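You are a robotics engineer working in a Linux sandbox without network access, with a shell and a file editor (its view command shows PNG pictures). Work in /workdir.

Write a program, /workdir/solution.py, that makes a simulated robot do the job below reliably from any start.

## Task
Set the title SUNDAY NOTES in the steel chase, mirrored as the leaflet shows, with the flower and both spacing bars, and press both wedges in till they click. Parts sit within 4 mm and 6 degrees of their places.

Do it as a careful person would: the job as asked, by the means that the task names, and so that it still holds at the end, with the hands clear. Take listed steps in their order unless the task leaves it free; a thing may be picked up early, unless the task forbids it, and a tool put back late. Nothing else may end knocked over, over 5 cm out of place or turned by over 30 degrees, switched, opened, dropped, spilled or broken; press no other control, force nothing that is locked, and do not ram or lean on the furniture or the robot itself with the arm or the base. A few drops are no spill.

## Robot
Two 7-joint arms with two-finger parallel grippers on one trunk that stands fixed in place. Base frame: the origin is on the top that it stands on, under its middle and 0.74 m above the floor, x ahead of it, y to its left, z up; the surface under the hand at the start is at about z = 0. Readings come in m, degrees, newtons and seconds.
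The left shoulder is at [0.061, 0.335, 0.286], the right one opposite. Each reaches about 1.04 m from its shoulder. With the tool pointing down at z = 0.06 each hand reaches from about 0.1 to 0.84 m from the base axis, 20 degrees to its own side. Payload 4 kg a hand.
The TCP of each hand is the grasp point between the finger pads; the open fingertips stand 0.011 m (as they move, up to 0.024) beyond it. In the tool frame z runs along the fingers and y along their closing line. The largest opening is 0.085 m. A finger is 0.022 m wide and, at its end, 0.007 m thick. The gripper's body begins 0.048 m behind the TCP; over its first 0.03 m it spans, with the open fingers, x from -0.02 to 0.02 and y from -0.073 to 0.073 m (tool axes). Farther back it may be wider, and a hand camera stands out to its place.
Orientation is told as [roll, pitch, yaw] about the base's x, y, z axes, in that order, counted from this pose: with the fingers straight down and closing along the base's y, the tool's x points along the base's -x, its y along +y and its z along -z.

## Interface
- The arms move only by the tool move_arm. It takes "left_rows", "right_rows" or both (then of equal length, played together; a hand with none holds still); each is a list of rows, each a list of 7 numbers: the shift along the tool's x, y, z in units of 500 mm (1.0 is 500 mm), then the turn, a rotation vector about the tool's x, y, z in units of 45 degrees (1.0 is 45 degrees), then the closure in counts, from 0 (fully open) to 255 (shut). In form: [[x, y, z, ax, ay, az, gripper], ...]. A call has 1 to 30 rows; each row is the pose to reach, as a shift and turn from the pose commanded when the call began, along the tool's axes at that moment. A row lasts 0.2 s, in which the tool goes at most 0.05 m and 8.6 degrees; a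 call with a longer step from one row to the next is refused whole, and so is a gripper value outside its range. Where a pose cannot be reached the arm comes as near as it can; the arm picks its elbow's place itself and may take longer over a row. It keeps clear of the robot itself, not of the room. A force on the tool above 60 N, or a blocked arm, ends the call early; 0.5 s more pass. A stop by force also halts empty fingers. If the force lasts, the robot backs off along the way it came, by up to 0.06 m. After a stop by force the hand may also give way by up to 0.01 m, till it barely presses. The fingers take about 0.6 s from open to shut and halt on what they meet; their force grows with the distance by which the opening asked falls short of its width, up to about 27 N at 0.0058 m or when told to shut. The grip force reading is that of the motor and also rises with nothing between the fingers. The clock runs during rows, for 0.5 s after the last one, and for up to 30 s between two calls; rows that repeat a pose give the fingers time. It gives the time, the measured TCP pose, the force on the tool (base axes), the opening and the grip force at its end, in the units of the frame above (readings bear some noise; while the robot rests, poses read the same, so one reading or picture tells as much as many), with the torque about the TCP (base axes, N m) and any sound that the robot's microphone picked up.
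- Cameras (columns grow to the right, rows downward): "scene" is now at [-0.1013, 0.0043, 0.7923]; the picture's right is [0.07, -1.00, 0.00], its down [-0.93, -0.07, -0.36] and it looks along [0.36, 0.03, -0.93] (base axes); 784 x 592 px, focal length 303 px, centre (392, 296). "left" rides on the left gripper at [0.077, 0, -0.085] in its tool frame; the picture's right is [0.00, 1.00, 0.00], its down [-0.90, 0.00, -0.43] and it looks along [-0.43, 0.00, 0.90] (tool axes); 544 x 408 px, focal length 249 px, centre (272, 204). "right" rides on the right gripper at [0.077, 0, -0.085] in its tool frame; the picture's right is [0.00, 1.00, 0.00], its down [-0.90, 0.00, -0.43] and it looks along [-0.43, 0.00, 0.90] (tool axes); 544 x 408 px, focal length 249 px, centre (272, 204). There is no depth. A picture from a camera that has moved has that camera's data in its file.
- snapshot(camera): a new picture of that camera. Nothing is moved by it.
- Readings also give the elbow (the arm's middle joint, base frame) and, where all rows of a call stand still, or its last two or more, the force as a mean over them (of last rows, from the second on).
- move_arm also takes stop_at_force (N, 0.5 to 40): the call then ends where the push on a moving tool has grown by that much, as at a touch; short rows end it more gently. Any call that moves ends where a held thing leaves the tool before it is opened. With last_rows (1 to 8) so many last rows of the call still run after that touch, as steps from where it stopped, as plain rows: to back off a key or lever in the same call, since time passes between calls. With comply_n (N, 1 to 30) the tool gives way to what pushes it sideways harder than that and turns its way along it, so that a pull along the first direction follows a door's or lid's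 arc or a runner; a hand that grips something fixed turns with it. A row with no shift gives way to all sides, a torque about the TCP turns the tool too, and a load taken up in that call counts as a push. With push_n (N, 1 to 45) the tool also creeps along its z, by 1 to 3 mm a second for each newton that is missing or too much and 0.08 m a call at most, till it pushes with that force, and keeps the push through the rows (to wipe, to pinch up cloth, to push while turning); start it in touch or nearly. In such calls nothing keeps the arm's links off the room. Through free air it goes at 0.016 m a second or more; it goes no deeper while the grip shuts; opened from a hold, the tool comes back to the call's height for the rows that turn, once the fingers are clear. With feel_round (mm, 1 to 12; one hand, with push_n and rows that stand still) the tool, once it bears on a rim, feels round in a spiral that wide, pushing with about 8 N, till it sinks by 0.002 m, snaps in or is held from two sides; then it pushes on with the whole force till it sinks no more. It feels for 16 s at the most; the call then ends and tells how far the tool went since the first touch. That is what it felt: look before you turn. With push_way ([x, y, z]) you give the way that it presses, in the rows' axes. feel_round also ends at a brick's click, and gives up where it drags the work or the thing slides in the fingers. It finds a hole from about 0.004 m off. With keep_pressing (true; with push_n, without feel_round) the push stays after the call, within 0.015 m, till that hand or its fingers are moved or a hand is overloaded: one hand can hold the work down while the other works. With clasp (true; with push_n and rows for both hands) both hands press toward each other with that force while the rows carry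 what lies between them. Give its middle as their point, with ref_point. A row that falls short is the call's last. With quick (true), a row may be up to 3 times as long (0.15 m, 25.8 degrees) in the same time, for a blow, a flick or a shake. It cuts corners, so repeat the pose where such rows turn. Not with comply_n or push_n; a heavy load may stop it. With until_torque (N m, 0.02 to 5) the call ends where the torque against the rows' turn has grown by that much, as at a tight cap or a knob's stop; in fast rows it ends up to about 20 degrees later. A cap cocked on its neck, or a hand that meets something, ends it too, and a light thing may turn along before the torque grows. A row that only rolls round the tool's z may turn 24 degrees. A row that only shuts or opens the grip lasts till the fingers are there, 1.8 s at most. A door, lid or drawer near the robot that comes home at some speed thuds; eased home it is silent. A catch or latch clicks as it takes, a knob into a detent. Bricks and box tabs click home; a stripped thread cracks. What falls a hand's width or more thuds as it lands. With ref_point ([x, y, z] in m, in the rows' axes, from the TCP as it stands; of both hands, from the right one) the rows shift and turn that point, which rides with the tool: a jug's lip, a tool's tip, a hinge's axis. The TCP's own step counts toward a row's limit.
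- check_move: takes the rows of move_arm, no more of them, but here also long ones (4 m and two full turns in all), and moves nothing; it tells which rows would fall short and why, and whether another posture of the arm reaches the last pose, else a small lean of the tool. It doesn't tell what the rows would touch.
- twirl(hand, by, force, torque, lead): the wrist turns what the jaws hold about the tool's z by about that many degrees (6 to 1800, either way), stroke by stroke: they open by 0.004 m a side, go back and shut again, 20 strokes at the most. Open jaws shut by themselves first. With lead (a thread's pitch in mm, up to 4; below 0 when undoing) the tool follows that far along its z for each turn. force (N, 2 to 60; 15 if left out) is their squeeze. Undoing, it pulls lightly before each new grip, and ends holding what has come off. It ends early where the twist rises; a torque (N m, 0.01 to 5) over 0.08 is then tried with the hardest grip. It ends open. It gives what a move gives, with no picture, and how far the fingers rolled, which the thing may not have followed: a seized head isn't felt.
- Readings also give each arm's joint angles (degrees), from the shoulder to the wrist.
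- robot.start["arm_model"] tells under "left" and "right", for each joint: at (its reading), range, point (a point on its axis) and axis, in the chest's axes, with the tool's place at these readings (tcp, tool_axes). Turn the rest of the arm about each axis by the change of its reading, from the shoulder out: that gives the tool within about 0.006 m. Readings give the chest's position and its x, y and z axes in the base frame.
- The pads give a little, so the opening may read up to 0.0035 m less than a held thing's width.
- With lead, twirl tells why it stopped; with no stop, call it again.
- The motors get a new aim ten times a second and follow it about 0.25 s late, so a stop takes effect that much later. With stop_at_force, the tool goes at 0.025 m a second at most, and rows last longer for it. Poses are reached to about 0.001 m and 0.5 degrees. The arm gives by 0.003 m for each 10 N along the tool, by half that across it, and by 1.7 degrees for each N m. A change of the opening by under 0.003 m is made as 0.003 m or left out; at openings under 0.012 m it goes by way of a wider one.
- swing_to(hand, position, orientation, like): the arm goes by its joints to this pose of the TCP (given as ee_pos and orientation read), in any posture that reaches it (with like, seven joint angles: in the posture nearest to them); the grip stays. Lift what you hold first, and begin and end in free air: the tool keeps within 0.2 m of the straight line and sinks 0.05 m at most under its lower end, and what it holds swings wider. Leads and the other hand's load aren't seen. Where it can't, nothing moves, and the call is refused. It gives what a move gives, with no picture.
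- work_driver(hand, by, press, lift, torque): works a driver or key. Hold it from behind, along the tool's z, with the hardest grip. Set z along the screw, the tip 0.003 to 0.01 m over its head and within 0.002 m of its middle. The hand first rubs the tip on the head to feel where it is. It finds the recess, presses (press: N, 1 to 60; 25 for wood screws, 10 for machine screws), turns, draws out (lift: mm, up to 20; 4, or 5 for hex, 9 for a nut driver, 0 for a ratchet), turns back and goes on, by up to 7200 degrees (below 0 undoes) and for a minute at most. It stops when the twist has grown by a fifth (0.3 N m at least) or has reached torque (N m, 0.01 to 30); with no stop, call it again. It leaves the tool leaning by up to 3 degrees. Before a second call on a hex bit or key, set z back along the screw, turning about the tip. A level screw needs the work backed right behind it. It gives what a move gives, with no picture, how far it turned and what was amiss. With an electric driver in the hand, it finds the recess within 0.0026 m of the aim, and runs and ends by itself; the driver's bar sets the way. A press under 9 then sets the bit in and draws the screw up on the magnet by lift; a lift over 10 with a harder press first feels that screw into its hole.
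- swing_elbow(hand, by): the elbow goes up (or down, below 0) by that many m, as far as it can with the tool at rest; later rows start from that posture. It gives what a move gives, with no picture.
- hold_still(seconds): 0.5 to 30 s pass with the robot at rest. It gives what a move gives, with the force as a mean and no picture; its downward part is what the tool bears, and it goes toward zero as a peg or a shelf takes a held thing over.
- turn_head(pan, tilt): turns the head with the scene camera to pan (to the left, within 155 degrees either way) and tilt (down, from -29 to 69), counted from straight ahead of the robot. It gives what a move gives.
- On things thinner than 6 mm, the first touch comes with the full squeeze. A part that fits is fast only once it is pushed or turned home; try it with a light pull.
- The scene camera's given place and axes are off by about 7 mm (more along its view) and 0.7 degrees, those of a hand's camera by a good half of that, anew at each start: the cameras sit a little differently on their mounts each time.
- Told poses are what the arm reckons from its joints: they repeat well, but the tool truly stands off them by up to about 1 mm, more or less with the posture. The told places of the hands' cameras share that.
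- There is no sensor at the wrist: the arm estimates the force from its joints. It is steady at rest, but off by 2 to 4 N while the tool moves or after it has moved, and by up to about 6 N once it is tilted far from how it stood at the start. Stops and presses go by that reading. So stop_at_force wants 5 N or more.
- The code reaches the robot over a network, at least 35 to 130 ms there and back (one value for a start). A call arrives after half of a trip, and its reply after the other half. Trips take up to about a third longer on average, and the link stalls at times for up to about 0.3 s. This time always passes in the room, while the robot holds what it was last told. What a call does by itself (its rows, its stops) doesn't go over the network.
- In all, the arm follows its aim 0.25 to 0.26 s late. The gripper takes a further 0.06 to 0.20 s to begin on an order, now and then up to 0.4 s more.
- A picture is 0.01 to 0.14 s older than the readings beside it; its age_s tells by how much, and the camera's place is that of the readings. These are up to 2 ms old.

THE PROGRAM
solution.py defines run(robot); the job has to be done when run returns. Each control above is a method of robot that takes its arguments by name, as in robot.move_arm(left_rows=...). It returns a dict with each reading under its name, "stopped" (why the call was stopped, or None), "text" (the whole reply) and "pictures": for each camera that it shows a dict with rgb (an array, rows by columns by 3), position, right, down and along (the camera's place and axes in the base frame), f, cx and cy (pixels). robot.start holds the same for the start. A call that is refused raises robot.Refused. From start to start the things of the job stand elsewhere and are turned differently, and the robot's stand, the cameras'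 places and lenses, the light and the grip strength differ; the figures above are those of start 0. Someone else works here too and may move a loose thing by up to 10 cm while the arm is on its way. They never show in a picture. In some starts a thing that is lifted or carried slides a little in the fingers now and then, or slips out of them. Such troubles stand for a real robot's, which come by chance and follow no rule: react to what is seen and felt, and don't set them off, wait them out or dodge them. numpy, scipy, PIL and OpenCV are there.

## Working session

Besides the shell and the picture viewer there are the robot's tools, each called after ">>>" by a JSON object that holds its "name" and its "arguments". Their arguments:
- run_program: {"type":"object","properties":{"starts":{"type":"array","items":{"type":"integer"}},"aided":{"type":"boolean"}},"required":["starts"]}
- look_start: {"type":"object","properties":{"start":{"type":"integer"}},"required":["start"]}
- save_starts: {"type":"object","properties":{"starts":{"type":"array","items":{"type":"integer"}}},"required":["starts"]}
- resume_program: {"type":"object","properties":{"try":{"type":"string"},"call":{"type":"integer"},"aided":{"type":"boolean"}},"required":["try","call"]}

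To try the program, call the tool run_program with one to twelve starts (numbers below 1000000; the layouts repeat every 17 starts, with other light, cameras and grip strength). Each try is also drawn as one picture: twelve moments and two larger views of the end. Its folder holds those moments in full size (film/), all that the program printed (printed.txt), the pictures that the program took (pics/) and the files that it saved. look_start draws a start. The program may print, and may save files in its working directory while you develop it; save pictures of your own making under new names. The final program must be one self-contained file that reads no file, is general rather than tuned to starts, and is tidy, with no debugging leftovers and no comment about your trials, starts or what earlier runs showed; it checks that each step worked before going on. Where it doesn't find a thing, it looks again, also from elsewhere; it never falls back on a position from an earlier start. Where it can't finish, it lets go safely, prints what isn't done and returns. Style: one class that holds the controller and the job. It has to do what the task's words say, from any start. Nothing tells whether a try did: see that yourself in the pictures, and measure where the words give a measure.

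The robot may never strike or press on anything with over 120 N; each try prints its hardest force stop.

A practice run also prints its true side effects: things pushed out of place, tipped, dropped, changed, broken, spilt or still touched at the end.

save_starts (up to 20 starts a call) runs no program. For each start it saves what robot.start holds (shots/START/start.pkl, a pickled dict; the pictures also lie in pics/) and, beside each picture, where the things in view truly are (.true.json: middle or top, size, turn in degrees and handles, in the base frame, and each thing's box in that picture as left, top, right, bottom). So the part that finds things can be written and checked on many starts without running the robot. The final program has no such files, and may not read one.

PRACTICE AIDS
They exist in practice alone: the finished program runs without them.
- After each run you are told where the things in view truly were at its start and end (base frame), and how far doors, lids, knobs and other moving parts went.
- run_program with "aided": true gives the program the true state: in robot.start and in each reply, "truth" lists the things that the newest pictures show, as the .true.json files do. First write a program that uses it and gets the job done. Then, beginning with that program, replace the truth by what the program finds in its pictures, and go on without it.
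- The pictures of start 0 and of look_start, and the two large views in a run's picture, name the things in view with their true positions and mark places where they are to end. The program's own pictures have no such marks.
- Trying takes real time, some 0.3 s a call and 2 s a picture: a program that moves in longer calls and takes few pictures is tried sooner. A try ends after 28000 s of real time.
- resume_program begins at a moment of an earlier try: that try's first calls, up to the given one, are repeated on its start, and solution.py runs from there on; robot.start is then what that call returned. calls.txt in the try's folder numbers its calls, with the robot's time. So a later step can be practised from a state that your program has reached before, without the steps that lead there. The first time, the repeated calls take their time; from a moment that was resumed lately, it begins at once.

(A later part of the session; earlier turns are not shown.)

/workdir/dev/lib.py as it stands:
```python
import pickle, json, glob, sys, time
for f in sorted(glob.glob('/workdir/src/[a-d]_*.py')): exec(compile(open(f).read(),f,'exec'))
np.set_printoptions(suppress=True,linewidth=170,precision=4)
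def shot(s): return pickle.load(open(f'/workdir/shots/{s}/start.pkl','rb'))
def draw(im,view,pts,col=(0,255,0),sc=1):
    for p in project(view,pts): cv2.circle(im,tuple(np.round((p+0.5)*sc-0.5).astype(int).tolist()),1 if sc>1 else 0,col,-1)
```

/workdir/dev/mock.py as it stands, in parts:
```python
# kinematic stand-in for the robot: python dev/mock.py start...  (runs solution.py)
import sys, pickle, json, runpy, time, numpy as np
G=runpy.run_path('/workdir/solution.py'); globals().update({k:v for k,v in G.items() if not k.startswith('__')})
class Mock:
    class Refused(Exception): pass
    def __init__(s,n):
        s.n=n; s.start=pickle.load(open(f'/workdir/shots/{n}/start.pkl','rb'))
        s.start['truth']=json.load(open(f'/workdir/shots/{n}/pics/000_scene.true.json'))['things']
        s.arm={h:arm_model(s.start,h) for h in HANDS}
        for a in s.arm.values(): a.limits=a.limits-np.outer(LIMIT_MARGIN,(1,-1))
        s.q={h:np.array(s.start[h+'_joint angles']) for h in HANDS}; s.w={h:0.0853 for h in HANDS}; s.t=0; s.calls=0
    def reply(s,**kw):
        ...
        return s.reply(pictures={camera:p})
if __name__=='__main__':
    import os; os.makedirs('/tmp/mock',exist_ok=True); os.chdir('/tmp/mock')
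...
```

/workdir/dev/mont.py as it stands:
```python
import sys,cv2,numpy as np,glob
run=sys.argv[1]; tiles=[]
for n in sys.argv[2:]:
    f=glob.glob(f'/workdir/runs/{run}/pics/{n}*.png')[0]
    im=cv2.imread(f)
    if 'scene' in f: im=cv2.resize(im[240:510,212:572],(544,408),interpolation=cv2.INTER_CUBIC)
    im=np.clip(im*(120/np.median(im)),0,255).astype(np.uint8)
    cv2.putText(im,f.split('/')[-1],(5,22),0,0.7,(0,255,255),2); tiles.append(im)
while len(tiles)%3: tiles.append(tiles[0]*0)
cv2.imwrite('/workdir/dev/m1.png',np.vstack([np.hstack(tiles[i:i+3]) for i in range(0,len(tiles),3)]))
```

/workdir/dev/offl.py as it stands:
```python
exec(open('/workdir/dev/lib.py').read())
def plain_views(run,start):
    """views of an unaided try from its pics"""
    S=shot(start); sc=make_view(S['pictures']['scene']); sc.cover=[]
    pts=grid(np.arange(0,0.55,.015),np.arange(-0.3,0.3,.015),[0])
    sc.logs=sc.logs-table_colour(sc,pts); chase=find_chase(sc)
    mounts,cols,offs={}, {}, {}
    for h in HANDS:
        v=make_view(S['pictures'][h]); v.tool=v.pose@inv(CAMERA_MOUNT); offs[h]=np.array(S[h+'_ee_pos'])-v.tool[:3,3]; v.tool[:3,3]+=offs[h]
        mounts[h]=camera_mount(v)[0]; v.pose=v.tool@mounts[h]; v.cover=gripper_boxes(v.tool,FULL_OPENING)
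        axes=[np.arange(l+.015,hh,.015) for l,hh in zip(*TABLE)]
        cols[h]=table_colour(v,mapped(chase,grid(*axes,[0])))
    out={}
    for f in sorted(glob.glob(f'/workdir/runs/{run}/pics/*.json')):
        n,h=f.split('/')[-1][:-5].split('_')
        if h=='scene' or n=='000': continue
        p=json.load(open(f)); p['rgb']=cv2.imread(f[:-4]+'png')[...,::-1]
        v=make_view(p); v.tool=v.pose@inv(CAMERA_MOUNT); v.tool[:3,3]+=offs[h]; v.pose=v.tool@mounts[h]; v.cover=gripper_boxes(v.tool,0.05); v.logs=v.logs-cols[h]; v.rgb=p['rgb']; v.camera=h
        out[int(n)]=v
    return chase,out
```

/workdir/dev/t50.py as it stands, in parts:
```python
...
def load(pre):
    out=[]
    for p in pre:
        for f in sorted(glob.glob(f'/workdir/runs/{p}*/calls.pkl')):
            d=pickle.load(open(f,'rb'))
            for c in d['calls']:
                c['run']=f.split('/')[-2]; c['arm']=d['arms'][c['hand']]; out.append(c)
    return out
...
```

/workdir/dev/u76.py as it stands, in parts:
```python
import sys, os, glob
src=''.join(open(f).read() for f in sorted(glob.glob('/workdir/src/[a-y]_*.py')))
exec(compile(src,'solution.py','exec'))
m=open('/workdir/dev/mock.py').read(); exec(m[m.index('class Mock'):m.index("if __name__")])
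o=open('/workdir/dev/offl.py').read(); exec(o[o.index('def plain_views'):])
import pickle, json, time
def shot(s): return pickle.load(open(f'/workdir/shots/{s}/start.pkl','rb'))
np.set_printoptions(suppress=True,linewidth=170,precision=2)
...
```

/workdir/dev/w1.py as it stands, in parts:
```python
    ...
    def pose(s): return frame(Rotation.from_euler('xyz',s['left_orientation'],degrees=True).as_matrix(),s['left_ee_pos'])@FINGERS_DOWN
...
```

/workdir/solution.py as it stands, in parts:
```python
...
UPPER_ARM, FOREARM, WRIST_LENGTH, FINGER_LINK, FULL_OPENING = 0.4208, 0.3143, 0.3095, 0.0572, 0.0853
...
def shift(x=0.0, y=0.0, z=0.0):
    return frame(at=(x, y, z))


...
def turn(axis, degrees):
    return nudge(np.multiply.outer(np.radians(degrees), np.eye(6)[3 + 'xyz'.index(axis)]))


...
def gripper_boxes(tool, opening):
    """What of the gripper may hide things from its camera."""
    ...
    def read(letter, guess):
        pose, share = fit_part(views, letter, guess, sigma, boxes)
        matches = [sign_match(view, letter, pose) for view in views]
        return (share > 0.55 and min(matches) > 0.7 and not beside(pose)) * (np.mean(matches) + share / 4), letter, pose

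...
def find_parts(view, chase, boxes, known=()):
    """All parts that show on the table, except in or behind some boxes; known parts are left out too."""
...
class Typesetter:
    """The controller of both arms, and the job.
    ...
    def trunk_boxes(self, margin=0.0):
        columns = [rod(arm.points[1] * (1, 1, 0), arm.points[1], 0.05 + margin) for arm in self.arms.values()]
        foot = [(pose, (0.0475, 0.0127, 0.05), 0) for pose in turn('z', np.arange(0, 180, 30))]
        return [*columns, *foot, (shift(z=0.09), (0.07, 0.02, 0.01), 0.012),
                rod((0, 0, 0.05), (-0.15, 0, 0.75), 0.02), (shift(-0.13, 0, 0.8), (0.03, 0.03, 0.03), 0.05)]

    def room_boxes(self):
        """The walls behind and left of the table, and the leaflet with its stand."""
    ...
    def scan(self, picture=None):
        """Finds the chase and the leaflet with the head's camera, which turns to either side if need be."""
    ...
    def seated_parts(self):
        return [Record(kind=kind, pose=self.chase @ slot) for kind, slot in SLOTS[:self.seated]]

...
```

```bash
cd /workdir && cat src/d_vparts.py
```

```text
# ---------------------------------------------------------------- finding parts

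FACE = 0.001 * grid(np.arange(-6, 7, 2), np.arange(-10, 11, 2), [10.7])


def colour_of(kind):
    return {'bar': 'blue', 'wedge': 'red'}.get(kind, 'wood')


@cache
def body(kind):
    """Corners of a part; those of a block without its raised sign."""
    half = HALF_SIZES[kind]
    top, bottom = (rectangle(-half, half, side * half[2]) for side in (1, -1))
    if kind == 'wedge':
        return np.concatenate([top, bottom + (0, 0, CHAMFER[2]), bottom - np.sign(bottom) * (*CHAMFER[:2], 0)])
    return np.concatenate([top - (0, 0, RELIEF * (kind != 'bar')), bottom])


@cache
def sign_of(kind):
    """A block's sign: points and directions along its outline, and the block's face at 10 and 1 pixels a millimetre."""
    loops = [np.array([point.split(',') for point in loop.split()], int) for loop in OUTLINES[kind].split('/')]
    face = np.full((10 * WIDTHS[kind], 320), 255, np.uint8)
    cv2.fillPoly(face, [loop[:, ::-1] + (160, 5 * WIDTHS[kind]) for loop in loops], 0)
    small = cv2.resize(np.float32(face), None, fx=0.1, fy=0.1, interpolation=cv2.INTER_AREA)
    corners = [np.c_[1e-4 * loop, np.full(len(loop), HALF_SIZES[kind][2])] for loop in loops]
    sides = [side for loop in corners for side in zip(loop, np.roll(loop, -1, 0)) if norm(side[1] - side[0]) > 0.0012]
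    points, ways = along(sides, 0.0015)
    return Record(outline=loops[0], points=points, ways=ways, face=face, small=cv2.GaussianBlur(small, (3, 3), 0))


def part_edges(kind):
    """A part as a model for fit_edges: its outline, and its sign if that faces the camera."""
    def model(view, pose):
        points, ways = around(silhouette(view, pose, body(kind)), 0.004 if kind == 'bar' else 0.002)
        ends = (kind == 'bar') & (np.abs(ways[:, 0]) < 0.5)
        edges = [(colour_of(kind), points[~ends], ways[~ends]), ('navy', points[ends], ways[ends])]
        eye = (inv(pose) @ view.pose)[:3, 3]
        if kind in OUTLINES and unit(eye)[2] > 0.4:
            points, ways = sign_of(kind).points, sign_of(kind).ways
            facing = (np.cross(ways, (0, 0, 1)) * (eye - points)).sum(1) > 0
            edges.append(('red' if kind == '*' else 'dark', points - np.outer(facing, (0, 0, RELIEF)), ways))
        return edges
    return model


def looseness(pose, rise, tilt):
    """How far a resting part may stray along and about its own axes."""
    upright = np.abs(pose[2, :3]) > 0.7
    return np.concatenate([np.where(upright, rise, 0.006), np.where(upright, 0.3, tilt)])


def fit_part(views, kind, pose, sigma, boxes=(), starts=((0, 0, 0),), pivot=np.eye(4)):
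    """A part's pose from its edges and the share of them that fit, the best of some shifted first guesses."""
    reach = max(3, round(0.003 * views[0].f / norm(views[0].pose[:3, 3] - pose[:3, 3])))
    fits = [fit_edges(views, part_edges(kind), shift(*start) @ pose, sigma, (reach, 3, 2, 2), boxes, pose, pivot)
            for start in starts]
    return max(fits, key=lambda fit: round(fit[1], 1))


def levelled(kind, pose):
    """The pose without tilts that are too small to tell."""
    least = {'bar': 0.003, 'wedge': 0.002 if abs(pose[2, 2]) < 0.96 else 0.01}.get(kind, 0.0013)
    up = np.where(np.abs(pose[2, :3]) * HALF_SIZES[kind] < least, 0, pose[2, :3])
    return pose @ frame(Rotation.align_vectors([pose[2, :3]], [up])[0].as_matrix())


def settled(views, kind, pose, boxes):
    """A resting part's pose from several views, and the share of its edges that fit."""
    pose = fit_part(views, kind, pose, looseness(pose, 0.004, 0.15), boxes)[0]
    return fit_part(views, kind, levelled(kind, pose), looseness(pose, 0.004, 1e-4), boxes)


def resting(kind, rot, place):
    """The pose of a part that lies on the table or on a board, turned as given."""
    return frame(rot[..., :3, :3], (place[0], place[1], BOARD / 2 + np.abs(rot[2, :3]) @ HALF_SIZES[kind]))


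def read_sign(view, place, top=0.024):
    """The likeliest kinds and poses of a block that stands upright near a place."""
    patch = 0.001 * grid(np.arange(-32, 33), np.arange(-35, 36), [0])
    poses = shift(place[0], place[1], top) @ turn('z', np.arange(0, 360, 10))
    images = np.float32(sample(tone(view, 'light'), project(view, mapped(poses, patch)))).reshape(-1, 65, 71)
    guesses = []
    for kind in OUTLINES:
        face = sign_of(kind).small
        scores = np.array([cv2.matchTemplate(image, face, cv2.TM_CCOEFF_NORMED) for image in images])
        scores = scores[:18] if kind in REVERSIBLE else scores
        for _ in range(3):
            yaw, *corner = np.unravel_index(scores.argmax(), scores.shape)
            middle = 0.001 * (corner + (np.array(face.shape) - (65, 71)) / 2)
            guesses.append((scores.max(), kind, poses[yaw] @ shift(*middle, -0.0105)))
            scores[np.arange(yaw - 3, yaw + 4) % len(scores)] = 0
    guesses.sort(key=lambda guess: -guess[0])
    return [(kind, pose) for score, kind, pose in guesses[:5] if score > max(0.4, guesses[0][0] - 0.12)]


def sign_match(view, kind, pose):
    """The correlation between a picture and the look of a block's face."""
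    half = HALF_SIZES[kind]
    points = grid(*[np.arange(0.0004 - size, size - 0.0003, 0.0004) for size in half[:2]], [half[2] - RELIEF])
    points = points[visible(view, mapped(pose, points))]
    if len(points) < 1000:
        return 0.0
    rays = (inv(pose) @ view.pose)[:3, 3] - points
    places = points + half + np.multiply.outer(np.linspace(0, RELIEF, 4), rays / np.maximum(rays[:, 2:], 1e-3))
    expected = sample(sign_of(kind).face, 1e4 * places[..., 1::-1]).min(0)
    return np.nan_to_num(np.corrcoef(expected, sample(tone(view, 'light'), project(view, mapped(pose, points))))[0, 1])


def uprightness(view, pose, boxes):
    """About 1 if an S stands as posed, -1 if it is turned by half, and 0 if too little of it shows.

    Its lower bowl is slightly fuller than the upper one, so each edge that shows against the block's own wood is
    compared with the one opposite it. Lengths are in tenths of a millimetre here.
    """
    sign, half, misses, clear = sign_of('S'), HALF_SIZES['S'], [], True
    for twin in pose @ turn('z', [180, 0]):
        name, points, ways = part_edges('S')(view, twin)[-1]
        if name != 'dark':
            return 0.0
        pixels, normals, strength = find_edges(view, twin, name, points, ways, 2)
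        misses.append(((project(view, mapped(twin, points)) - pixels) * normals).sum(1))
        rays = (inv(twin) @ view.pose)[:3, 3] - points
        backdrop = points - rays * (points[:, 2:] - half[2] + RELIEF) / rays[:, 2:]
        clear &= visible(view, mapped(twin, points), boxes) & (strength > 0.1)
        clear &= (np.abs(backdrop) < half - 0.0012).all(1)
    depths = [cv2.pointPolygonTest(np.float32(-sign.outline), point[:2], True) for point in 1e4 * sign.points]
    excess = 1e4 * np.subtract(*misses)[clear] * norm(view.pose[:3, 3] - pose[:3, 3]) / view.f
    causes, weights = np.c_[depths, normals][clear], 1
    for _ in range(4):
        amounts = np.linalg.solve(causes.T * weights @ causes + np.diag([15, 0.1, 0.1]), causes.T * weights @ excess)
        weights = 1 / (1 + ((excess - causes @ amounts) / 3) ** 2)
    return amounts[0]


def righted(views, kind, pose, boxes):
    """A part's pose, with a half turn if it is an S that stands the other way round."""
    return pose @ turn('z', 180 * (kind == 'S' and sum(uprightness(view, pose, boxes) for view in views) < 0))


def upside_down(view, kind, pose, boxes):
    """Whether an S or an N clearly fits a picture better with a half turn; an N differs by one serif only."""
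    if kind != 'N':
        return kind == 'S' and uprightness(view, pose, boxes) < -0.5
    fits = [fit_part([view], kind, guess, looseness(guess, 0.002, 0.03), boxes) for guess in pose @ turn('z', [0, 180])]
    merit, rival = (sign_match(view, kind, fit) + share / 4 for fit, share in fits)
    return rival > merit + 0.008


def in_sight(view, kind, pose, boxes=()):
    """The share of a part that a view would show, and none if it looks at it too flatly."""
    points = mapped(pose, grid(np.linspace(-1, 1, 5), (-1, 0, 1), (-1, 1)) * HALF_SIZES[kind])
    return visible(view, points, boxes).mean() * (unit(view.pose[:3, 3] - pose[:3, 3])[2] > 0.55)


def shadow(chart, kind, pose):
    """The polygon that a part covers on a chart, in its cells."""
    places = ground(chart.view, project(chart.view, mapped(pose, body(kind))), CHART_HEIGHT)
    return cv2.convexHull(np.float32(mapped(inv(chart.pose), places)[:, 1::-1] / CHART_CELL))[:, 0]


def slid(chart, kind, poses):
    """Slides a part from each of some poses to where it covers most votes nearby: their sums, and the new poses."""
    reach = 65 if kind == 'bar' else 26
    middle = shadow(chart, kind, poses[0]).mean(0)
    window = cv2.getRectSubPix(chart.votes[kind], (2 * reach + 1, 2 * reach + 1), middle.tolist())
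    scores, slides = [], []
    for pose in poses:
        corners = shadow(chart, kind, pose)
        low = np.floor(corners.min(0))
        stamp = np.zeros(np.minimum(corners.max(0) - low + 2, 2 * reach).astype(int)[::-1], np.float32)
        cv2.fillConvexPoly(stamp, np.int32(np.round(16 * (corners - low))), 1, shift=4)
        _, score, _, corner = cv2.minMaxLoc(cv2.matchTemplate(window, stamp, cv2.TM_CCORR))
        scores.append(score)
        slides.append(chart.pose[:3, :2] @ (corner + middle - reach - low)[::-1] * CHART_CELL)
    return np.array(scores), frame(at=np.array(slides)) @ poses


def resting_poses(kind, place):
    """The ways in which a part may lie on the table at a place."""
    yaws = turn('z', np.arange(0, 180, 4 if kind == 'bar' else 10))
    return np.array([resting(kind, yaw @ turn(*side), place) for side in RESTING_SIDES[kind] for yaw in yaws])


def match_outline(chart, kind, place):
    """The likeliest resting poses of a part whose colour shows near a place."""
    scores, poses = slid(chart, kind, resting_poses(kind, place))
    chosen = []
    for index in np.argsort(-scores):
        known = any(near(pose, twin, np.inf, 45) for pose in chosen for twin in turn('z', [0, 180]) @ poses[index])
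        if scores.max() - scores[index] <= 0.4 * abs(scores.max()) and not known:
            chosen.append(poses[index])
    return chosen


def inkiness(view, pose, points, boxes=()):
    """How much some points of a block look like its sign rather than like wood or the table."""
    points = mapped(pose, points)
    pixels = project(view, points[visible(view, points, boxes)])
    dark, wood, red = (sample(tone(view, name), pixels) for name in ('dark', 'wood', 'red'))
    return np.mean(((dark > 0.3) & (wood < 0.1)) | (red > 0.6)) if len(pixels) > 10 else 0.15


def face_ink(view, pose):
    """How much the side of a block that is taken for its face looks like it."""
    return inkiness(view, pose, FACE, [(pose @ shift(z=-0.002), HALF_SIZES['block'] - (0, 0, 0.002), 0)])


def overlap(view, kind, pose, boxes, alike):
    """How well a part's outline and the patch of its colour cover each other, from 0 to 1.

    Signs count for neither, nor does what boxes hide of the part, nor the colour of things alike around it.
    """
    corners = project(view, mapped(pose, silhouette(view, pose, body(kind))))
    scale = view.f / norm(view.pose[:3, 3] - pose[:3, 3])
    pixels = corners.mean(0) + scale * grid(*[np.linspace(-1, 1, 70)] * 2) * (HALF_SIZES[kind].max() + 0.019)
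    outward = unit(np.roll(corners, -1, 0) - corners)[:, ::-1] * (-1, 1)
    beyond = ((pixels[:, None] - corners) * outward).sum(-1).max(1) / scale
    eye, floor = view.pose[:3, 3], ground(view, pixels, BOARD)
    surface = eye + (floor - eye) * crossing(view, floor, (pose, HALF_SIZES[kind], 0))[0][:, None]
    counted = np.where(beyond < 0, visible(view, surface, boxes), (beyond < 0.009) & visible(view, floor, alike))
    colour, dark, red = (sample(tone(view, name), pixels) for name in (colour_of(kind), 'dark', 'red'))
    counted &= (red < 0.55) | (kind == 'wedge')
    coloured = counted & (colour > (0.35 if kind == 'block' else 0.55) * np.percentile(colour[beyond < 0], 80))
    inside = counted & (beyond < 0) & (coloured | (dark < 0.3) | (kind != 'block'))
    return (inside & coloured).sum() / max(1, (inside | coloured).sum())


def judged(view, kind, pose, boxes):
    """A guess at a part, fitted to a view: its pose, whether it fits and is sure, and how good the view was."""
    pose, share = fit_part([view], kind, pose, looseness(pose, 0.002, 0.02 if kind == 'wedge' else 0.1), boxes)
    pose = righted([view], kind, pose, boxes)
    match = sign_match(view, kind, pose) if kind in OUTLINES else share
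    sight = view.pose[:3, 3] - pose[:3, 3]
    part = Record(kind=kind, pose=levelled(kind, pose), fits=share > 0.55 and match > 0.7, merit=match + share / 4,
                  quality=view.f / norm(sight) * unit(sight)[2] ** 2)
    part.merit += 0.15 * (kind == 'bar' and face_up(part))
    part.merit -= (kind == 'wedge') * (0.15 * (pose[2, 2] < -0.7) + 0.08 * (abs(pose[2, 1]) > 0.7))
    if kind == 'block':
        ink, cover = face_ink(view, pose), overlap(view, kind, pose, boxes, boxes)
        part.merit += ink - 8 * max(0, 0.88 - cover) - 3 * np.sort(np.abs(pose[2, :3]))[1]
        part.quality *= 0.8 + ink
        part.fits = share > 0.5 and cover > 0.85 and part.quality > CLOSE_LOOK \
            and inkiness(view, frame(at=pose[:3, 3]), FACE * (1, 0.6, 1)) < 0.2
    part.sure = part.fits and in_sight(view, kind, pose, boxes) > 0.85
    return part


def identify(chart, kind, place, boxes):
    """The part that rests near a place."""
    view = chart.view
    if view.f / norm(view.pose[:3, 3] - place) < LEAST_SCALE:
        return Record(kind=kind, pose=match_outline(chart, kind, place)[0], sure=False, quality=0)
    if kind == 'block':
        fits = [fit for fit in (judged(view, *guess, boxes) for guess in read_sign(view, place)) if fit.fits]
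        if fits:
            return max(fits, key=lambda fit: fit.merit)
    poses = match_outline(chart, kind, place)
    if kind != 'bar':
        poses += [pose @ turn('x', 180) for pose in poses if abs(pose[2, 2]) < 0.5]
    return max((judged(view, kind, pose, boxes) for pose in poses), key=lambda fit: fit.merit)


def leaning_poses(kind, place):
    """The ways in which a part may lean on something at a place."""
    if kind == 'bar':
        yaw, pitch, roll = grid(np.arange(0, 180, 4), np.arange(-15, 16, 7.5), np.arange(0, 180, 30)).T
        return shift(*place) @ turn('z', yaw) @ turn('y', pitch) @ turn('x', roll)
    yaw, roll = grid(np.arange(0, 180, 10), np.arange(0, 180, 15)).T
    return np.concatenate([shift(*place) @ turn('z', yaw) @ turn('x', roll) @ turn(axis, 90) for axis in 'xyz'])


def match_leaning(charts, kind, place):
    """The likeliest leaning poses of a part near a place, each set where the views' rays to it meet."""
    scores, poses = map(np.array, zip(*(slid(chart, kind, leaning_poses(kind, place)) for chart in charts)))
    scores, eyes, chosen = scores.sum(0), np.array([chart.view.pose[:3, 3] for chart in charts]), []
    for _ in range(6):
        best = poses[:, scores.argmax()]
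        rays = unit(best[:, :3, 3] - eyes)
        across = np.eye(3) - rays[:, :, None] * rays[:, None]
        chosen.append(frame(best[0, :3, :3], np.linalg.solve(across.sum(0), np.einsum('vij,vj', across, eyes))))
        scores[np.abs((poses[0, :, :3, :3] * best[0, :3, :3]).sum(1)).min(1) > 0.92] = -np.inf
    return chosen


def tumbled(charts, kind, place, boxes):
    """The kind and pose of a part near a place from several views, however it lies; the pose is None if none fits."""
    views, sigma = [chart.view for chart in charts], np.array([0.005] * 3 + [0.2] * 3)

    def beside(pose):
        return max(0, gap(np.array([(*place[:2], pose[2, 3])]), 0.002, [(pose, HALF_SIZES[kind], 0)]))

    def rated(guess):
        pose, share = fit_part(views, kind, guess, sigma, boxes)
        cover = np.mean([overlap(view, kind, pose, boxes, charts[0].alike[kind]) for view in views])
        sunk = max(0, -0.003 - corners_of(kind, pose)[:, 2].min())
        return (share + 2 * cover) / 3 - 20 * (sunk + beside(pose)) + 0.03 * (np.abs(pose[2, :3]).max() > 0.98), pose

    def read(letter, guess):
        pose, share = fit_part(views, letter, guess, sigma, boxes)
        matches = [sign_match(view, letter, pose) for view in views]
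        return (share > 0.55 and min(matches) > 0.7 and not beside(pose)) * (np.mean(matches) + share / 4), letter, pose

    guesses = [*match_outline(charts[0], kind, place), *match_leaning(charts, kind, place)]
    flips = turn('x', [0, 180] if kind == 'wedge' else [0])
    merit, pose = max((rated(guess @ flip) for guess in guesses for flip in flips), key=lambda fit: fit[0])
    if kind == 'block':
        signs = [read(*guess) for guess in read_sign(views[0], pose[:3, 3], max(0.024, pose[2, 3] + 0.0105))]
        match, letter, upright = max(signs, key=lambda sign: sign[0], default=(0, None, None))
        if match:
            return letter, levelled(letter, righted(views, letter, upright, boxes))
        pose = max((rated(guess)[1] for guess in pose @ turn('y', [0, 90, 180, 270])),
                   key=lambda pose: max(face_ink(view, pose) for view in views) + pose[2, 2] / 50)
    if kind == 'bar' and pose[2, 2] < 0:
        pose = pose @ turn('x', 180)
    return kind, levelled(kind, pose) if merit > 0.7 else None


def blobs(mask):
    """The connected pieces of a mask, largest first, each as the indices of its cells."""
    _, labels, stats, _ = cv2.connectedComponentsWithStats(mask)
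    cells = np.argwhere(labels)
    order = 1 + np.argsort(-stats[1:, cv2.CC_STAT_AREA])
    return [cells[labels[tuple(cells.T)] == label] for label in order[:40]]


def colour_masks(chart, seen):
    """Which cells of a chart show a block, a wedge or a bar."""
    pixels = np.float32(project(chart.view, chart.places))
    wood, red, blue, dark = (cv2.remap(tone(chart.view, name), pixels, None, cv2.INTER_LINEAR)
                             for name in ('wood', 'red', 'blue', 'dark'))
    tinted, reddish = seen & (red < 0.55) & (wood > 1.4 * red), np.uint8(seen & (red > 0.55))
    plain = tinted & (wood > np.maximum(0.22, 0.25 * dark))
    near_wood = cv2.dilate(np.uint8(plain & (chart.votes['block'] > 0)), np.ones((15, 15)))
    wooden = near_wood * (tinted & (wood > 0.12)) | plain
    for cells in blobs(reddish):
        if len(cells) * CHART_CELL ** 2 < FLOWER_AREA:
            wooden[tuple(cells.T)], reddish[tuple(cells.T)] = 1, 0
    wooden = cv2.morphologyEx(wooden, cv2.MORPH_CLOSE, cv2.getStructuringElement(cv2.MORPH_ELLIPSE, (9, 9)))
    wooden = cv2.morphologyEx(wooden, cv2.MORPH_OPEN, np.ones((5, 5)))
    for cells in blobs(wooden):
        if cells.min() < 10 or (wooden.shape - cells).min() < 10:
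            wooden[tuple(cells.T)] = 0
    return {'wedge': reddish, 'block': wooden, 'bar': np.uint8(seen & (blue > 0.65))}


def make_chart(view, chase, boxes, known):
    """A view laid out on the table. For each kind of part, a cell votes 1 if it has its colour, else -1.

    Cells do not vote if they are hidden, or show a known thing that may look alike.
    """
    pose = chase @ shift(*TABLE[0], CHART_HEIGHT)
    axes = [np.arange(0, high - low, CHART_CELL) for low, high in zip(*TABLE)]
    places = mapped(pose, grid(*axes, [0])).reshape(len(axes[0]), -1, 3)
    marks = [(chase @ shift(*np.mean(mark, 0), RIM), (*np.ptp(mark, axis=0) / 2, 0), 0.003) for mark in RED_MARKS]
    coarse = places[1::3, 1::3]
    seen = visible(view, coarse, boxes) & (unit(view.pose[:3, 3] - coarse)[..., 2] > 0.4)
    seen, unmarked = (cv2.erode(cv2.resize(np.uint8(mask), places.shape[1::-1], interpolation=cv2.INTER_NEAREST), None)
                      for mask in (seen, seen & visible(view, coarse, marks)))
    votes = {'wedge': np.float32(unmarked), 'block': np.float32(unmarked), 'bar': np.float32(seen)}
    chart = Record(view=view, pose=pose, places=places, votes=votes, alike={'wedge': marks, 'block': [], 'bar': []})
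    for part in known:
        kinds = {'*': ['block', 'wedge'], 'wedge': ['block', 'wedge'], 'bar': ['bar']}.get(part.kind, ['block'])
        strike(chart, part, kinds, 0)
        for kind in kinds:
            chart.alike[kind] += boxes_of([part])
    for kind, mask in colour_masks(chart, seen > 0).items():
        votes[kind] *= 2.0 * mask - 1
    return chart


def strike(chart, part, kinds, vote):
    """Sets the votes of the cells that a part covers."""
    corners = np.int32(np.round(shadow(chart, part.kind, part.pose)))
    for kind in kinds:
        cv2.fillConvexPoly(chart.votes[kind], corners, vote)
        cv2.polylines(chart.votes[kind], [corners], True, vote, 3)


def find_parts(view, chase, boxes, known=()):
    """All parts that show on the table, except in or behind some boxes; known parts are left out too."""
    chart, parts = make_chart(view, chase, boxes, known), []
    for kind, votes in chart.votes.items():
        for _ in range(20):
            cells = next(iter(blobs(np.uint8(votes > 0))), [])
            if len(cells) * CHART_CELL ** 2 < LEAST_AREA[kind]:
                break
            cell = cells[norm(cells - cells.mean(0), axis=1).argmin()]
            parts.append(identify(chart, kind, chart.places[tuple(cell)], [*boxes, *boxes_of(known)]))
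            strike(chart, parts[-1], chart.votes, -1)
            cv2.circle(votes, cell[::-1].tolist(), 4, -1, -1)
    return parts
```

View /workdir/runs/076_start860427/film.png

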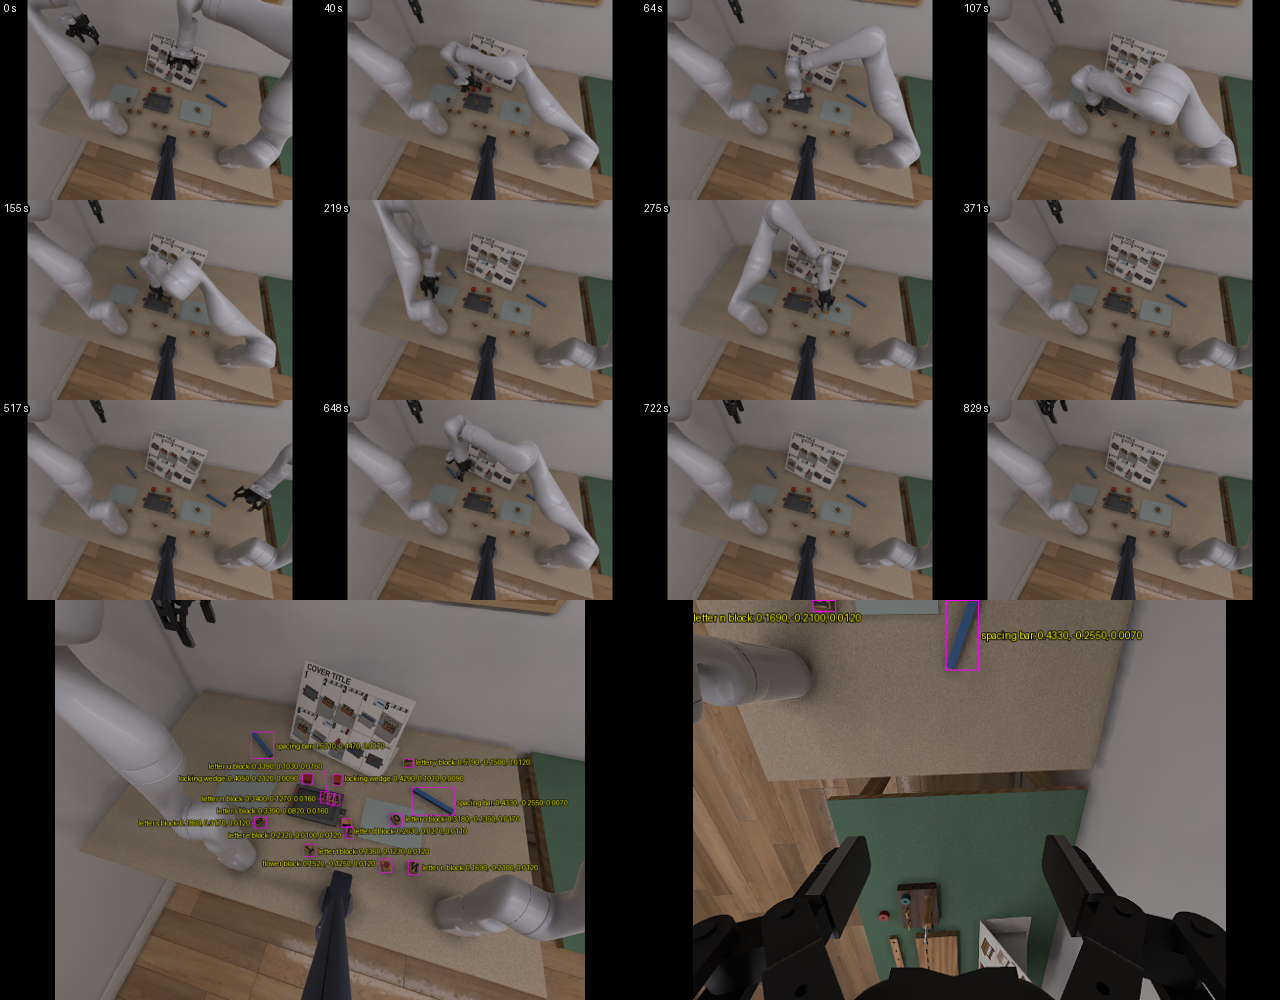

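```bash
cd /workdir && python dev/mont.py 076_start860427 219 233 236 239 250 254 257 260 264 267 270 277
```

```text
(no output)
```

View /workdir/dev/m1.png

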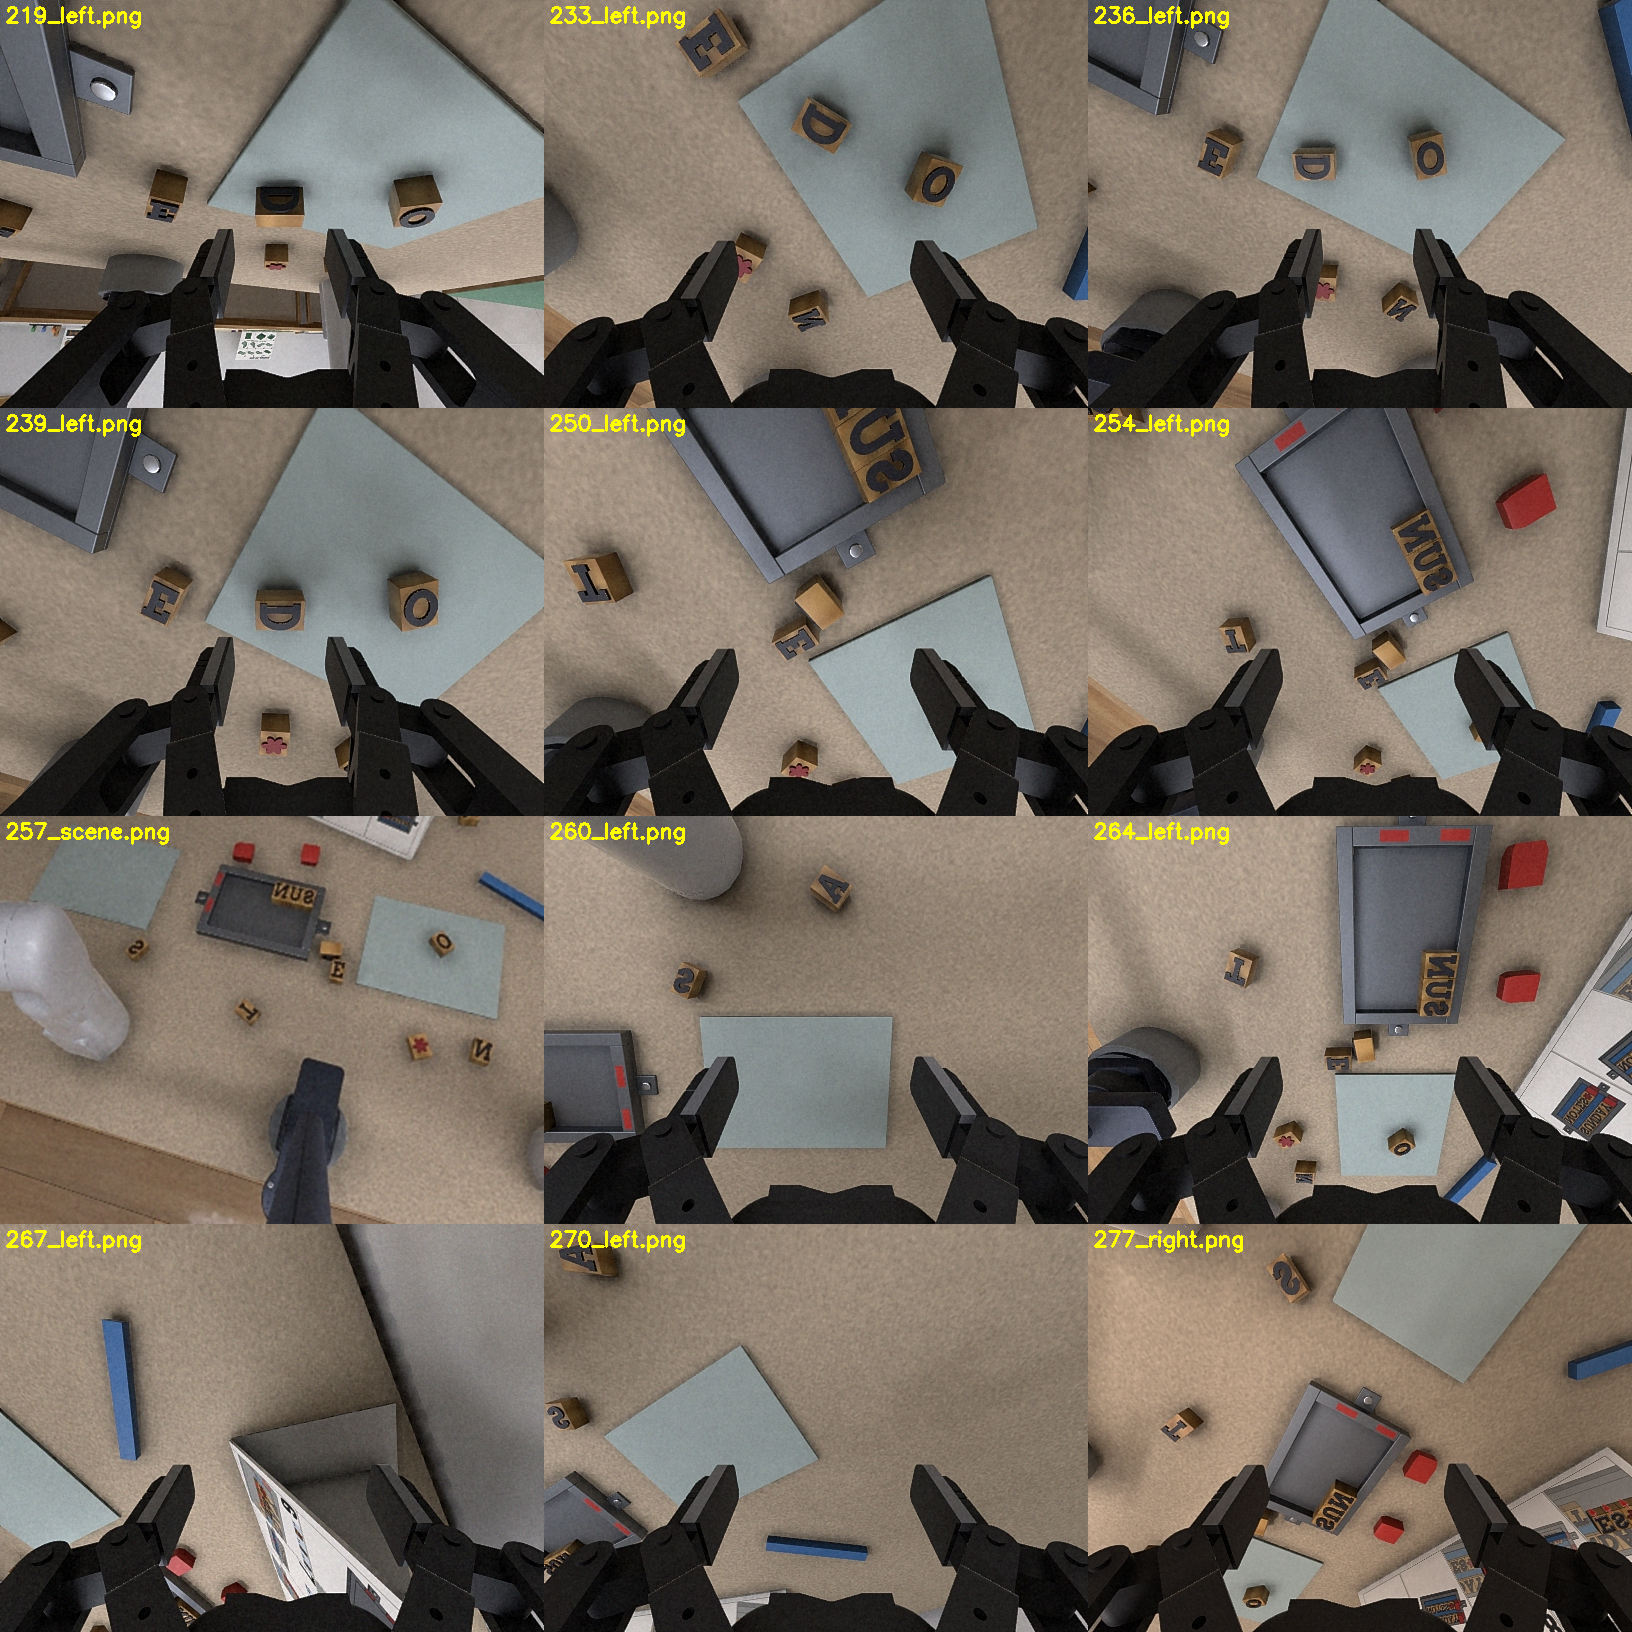

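>>> {"name": "save_starts", "arguments": {"starts": [860427,415962]}}

```text
shots/860427: start.pkl, pics/000_scene.true.json, pics/000_right.true.json, pics/000_left.true.json
shots/415962: start.pkl, pics/000_scene.true.json, pics/000_right.true.json, pics/000_left.true.json
```

```bash
cd /workdir && cat > dev/u81.py <<'EOF'
import sys, os, glob
src=''.join(open(f).read() for f in sorted(glob.glob('/workdir/src/[a-y]_*.py')))
exec(compile(src,'solution.py','exec'))
m=open('/workdir/dev/mock.py').read(); exec(m[m.index('class Mock'):m.index("if __name__")])
o=open('/workdir/dev/offl.py').read(); exec(o[o.index('def plain_views'):])
import pickle, json, time
def shot(s): return pickle.load(open(f'/workdir/shots/{s}/start.pkl','rb'))
np.set_printoptions(suppress=True,linewidth=170,precision=1)
def setup(run,start,T):
    r=Mock(start); d=Typesetter(r); S=shot(start)
    d.scan(S['pictures']['scene'])
    chase,V=plain_views(run,start)
    d.leaflet=T@inv(d.chase)@d.leaflet; d.chase=T
    for v in V.values(): v.cover=[*d.trunk_boxes(),*gripper_boxes(v.tool,FULL_OPENING)]
    return d,V
def show(p): return '%s%s %s up%s q%.0f'%(p.kind,'' if p.sure else '?',p.pose[:3,3]*1e3,np.round(p.pose[2,:3],1),p.quality)
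if __name__=='__main__':
    d,V=setup('076_start860427',860427,shift(0.305,0.15,0)@turn('z',-90)); d.seated=3
    for n in (250,254,264,277,280,284,287,290):
        print(n)
        for p in find_parts(V[n],d.chase,d.room_boxes(),d.seated_parts()):
            if norm(p.pose[:2,3]-(0.25,0.02))<0.07: print('   ',show(p),getattr(p,'fits',None),getattr(p,'merit',None))
EOF
python dev/u81.py; grep -n "def distance_to" -A8 src/*.py; grep -n "def loose" -A5 src/*.py; grep -n "def face_up" -A4 src/*.py
```

```text
250
    block? [265.6  27.8  11. ] up[-1.  0. -0.] q893 False 0.4657015678418094
    E [232.1   9.4  11.5] up[0. 0. 1.] q880 True 1.0405204801619845
254
    block? [266.5  29.7  13.2] up[-0.  0. -1.] q588 False 0.731531968091582
    E [232.8   9.4  11.7] up[ 0. -0.  1.] q506 True 0.9740833497946059
264
    E [232.7  10.   12. ] up[-0. -0.  1.] q541 True 1.002022011425102
    block? [265.6  29.8  12.7] up[ 0.  0. -1.] q577 False 1.0001989680230006
277
    block? [257.8  26.2  13.8] up[-1.  0.  0.] q0 None None
280
    block? [265.2  29.4  13.8] up[-0.  0. -1.] q739 False 0.5850295715779851
284
287
    E [231.4  10.1  12.2] up[ 0. -0.  1.] q741 True 1.047506541208559
    block? [260.7  27.9  12.4] up[-1.  0.  0.] q609 False 1.1311622237707781
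290
    block? [258.4  29.9  14. ] up[ 0.  0. -1.] q0 None None
    block? [222.8  12.1  14. ] up[ 0.  0. -1.] q0 None None
src/c_plan.py:34:def distance_to(part, new):
src/c_plan.py-35-    """How far the middle of a new part lies outside a known one."""
src/c_plan.py-36-    return gap(new.pose[None, :3, 3], 0, [(part.pose, HALF_SIZES[part.kind], 0)])
src/c_plan.py-37-
src/c_plan.py-38-
src/c_plan.py-39-def loose(kind, pose):
src/c_plan.py-40-    """A part that is thought to lie at a pose, but has not been seen well there."""
src/c_plan.py-41-    return Record(kind=kind, pose=pose, sure=False, quality=0, looks=0, fails=0)
src/c_plan.py-42-
src/c_plan.py:39:def loose(kind, pose):
src/c_plan.py-40-    """A part that is thought to lie at a pose, but has not been seen well there."""
src/c_plan.py-41-    return Record(kind=kind, pose=pose, sure=False, quality=0, looks=0, fails=0)
src/c_plan.py-42-
src/c_plan.py-43-
src/c_plan.py-44-def boxes_of(parts):
--
src/d_vparts.py:50:def looseness(pose, rise, tilt):
src/d_vparts.py-51-    """How far a resting part may stray along and about its own axes."""
src/d_vparts.py-52-    upright = np.abs(pose[2, :3]) > 0.7
src/d_vparts.py-53-    return np.concatenate([np.where(upright, rise, 0.006), np.where(upright, 0.3, tilt)])
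src/d_vparts.py-54-
src/d_vparts.py-55-
src/c_plan.py:53:def face_up(part):
src/c_plan.py-54-    return part.pose[2, 2] > 0.7
src/c_plan.py-55-
src/c_plan.py-56-
src/c_plan.py-57-def upright_frames(pose):
```

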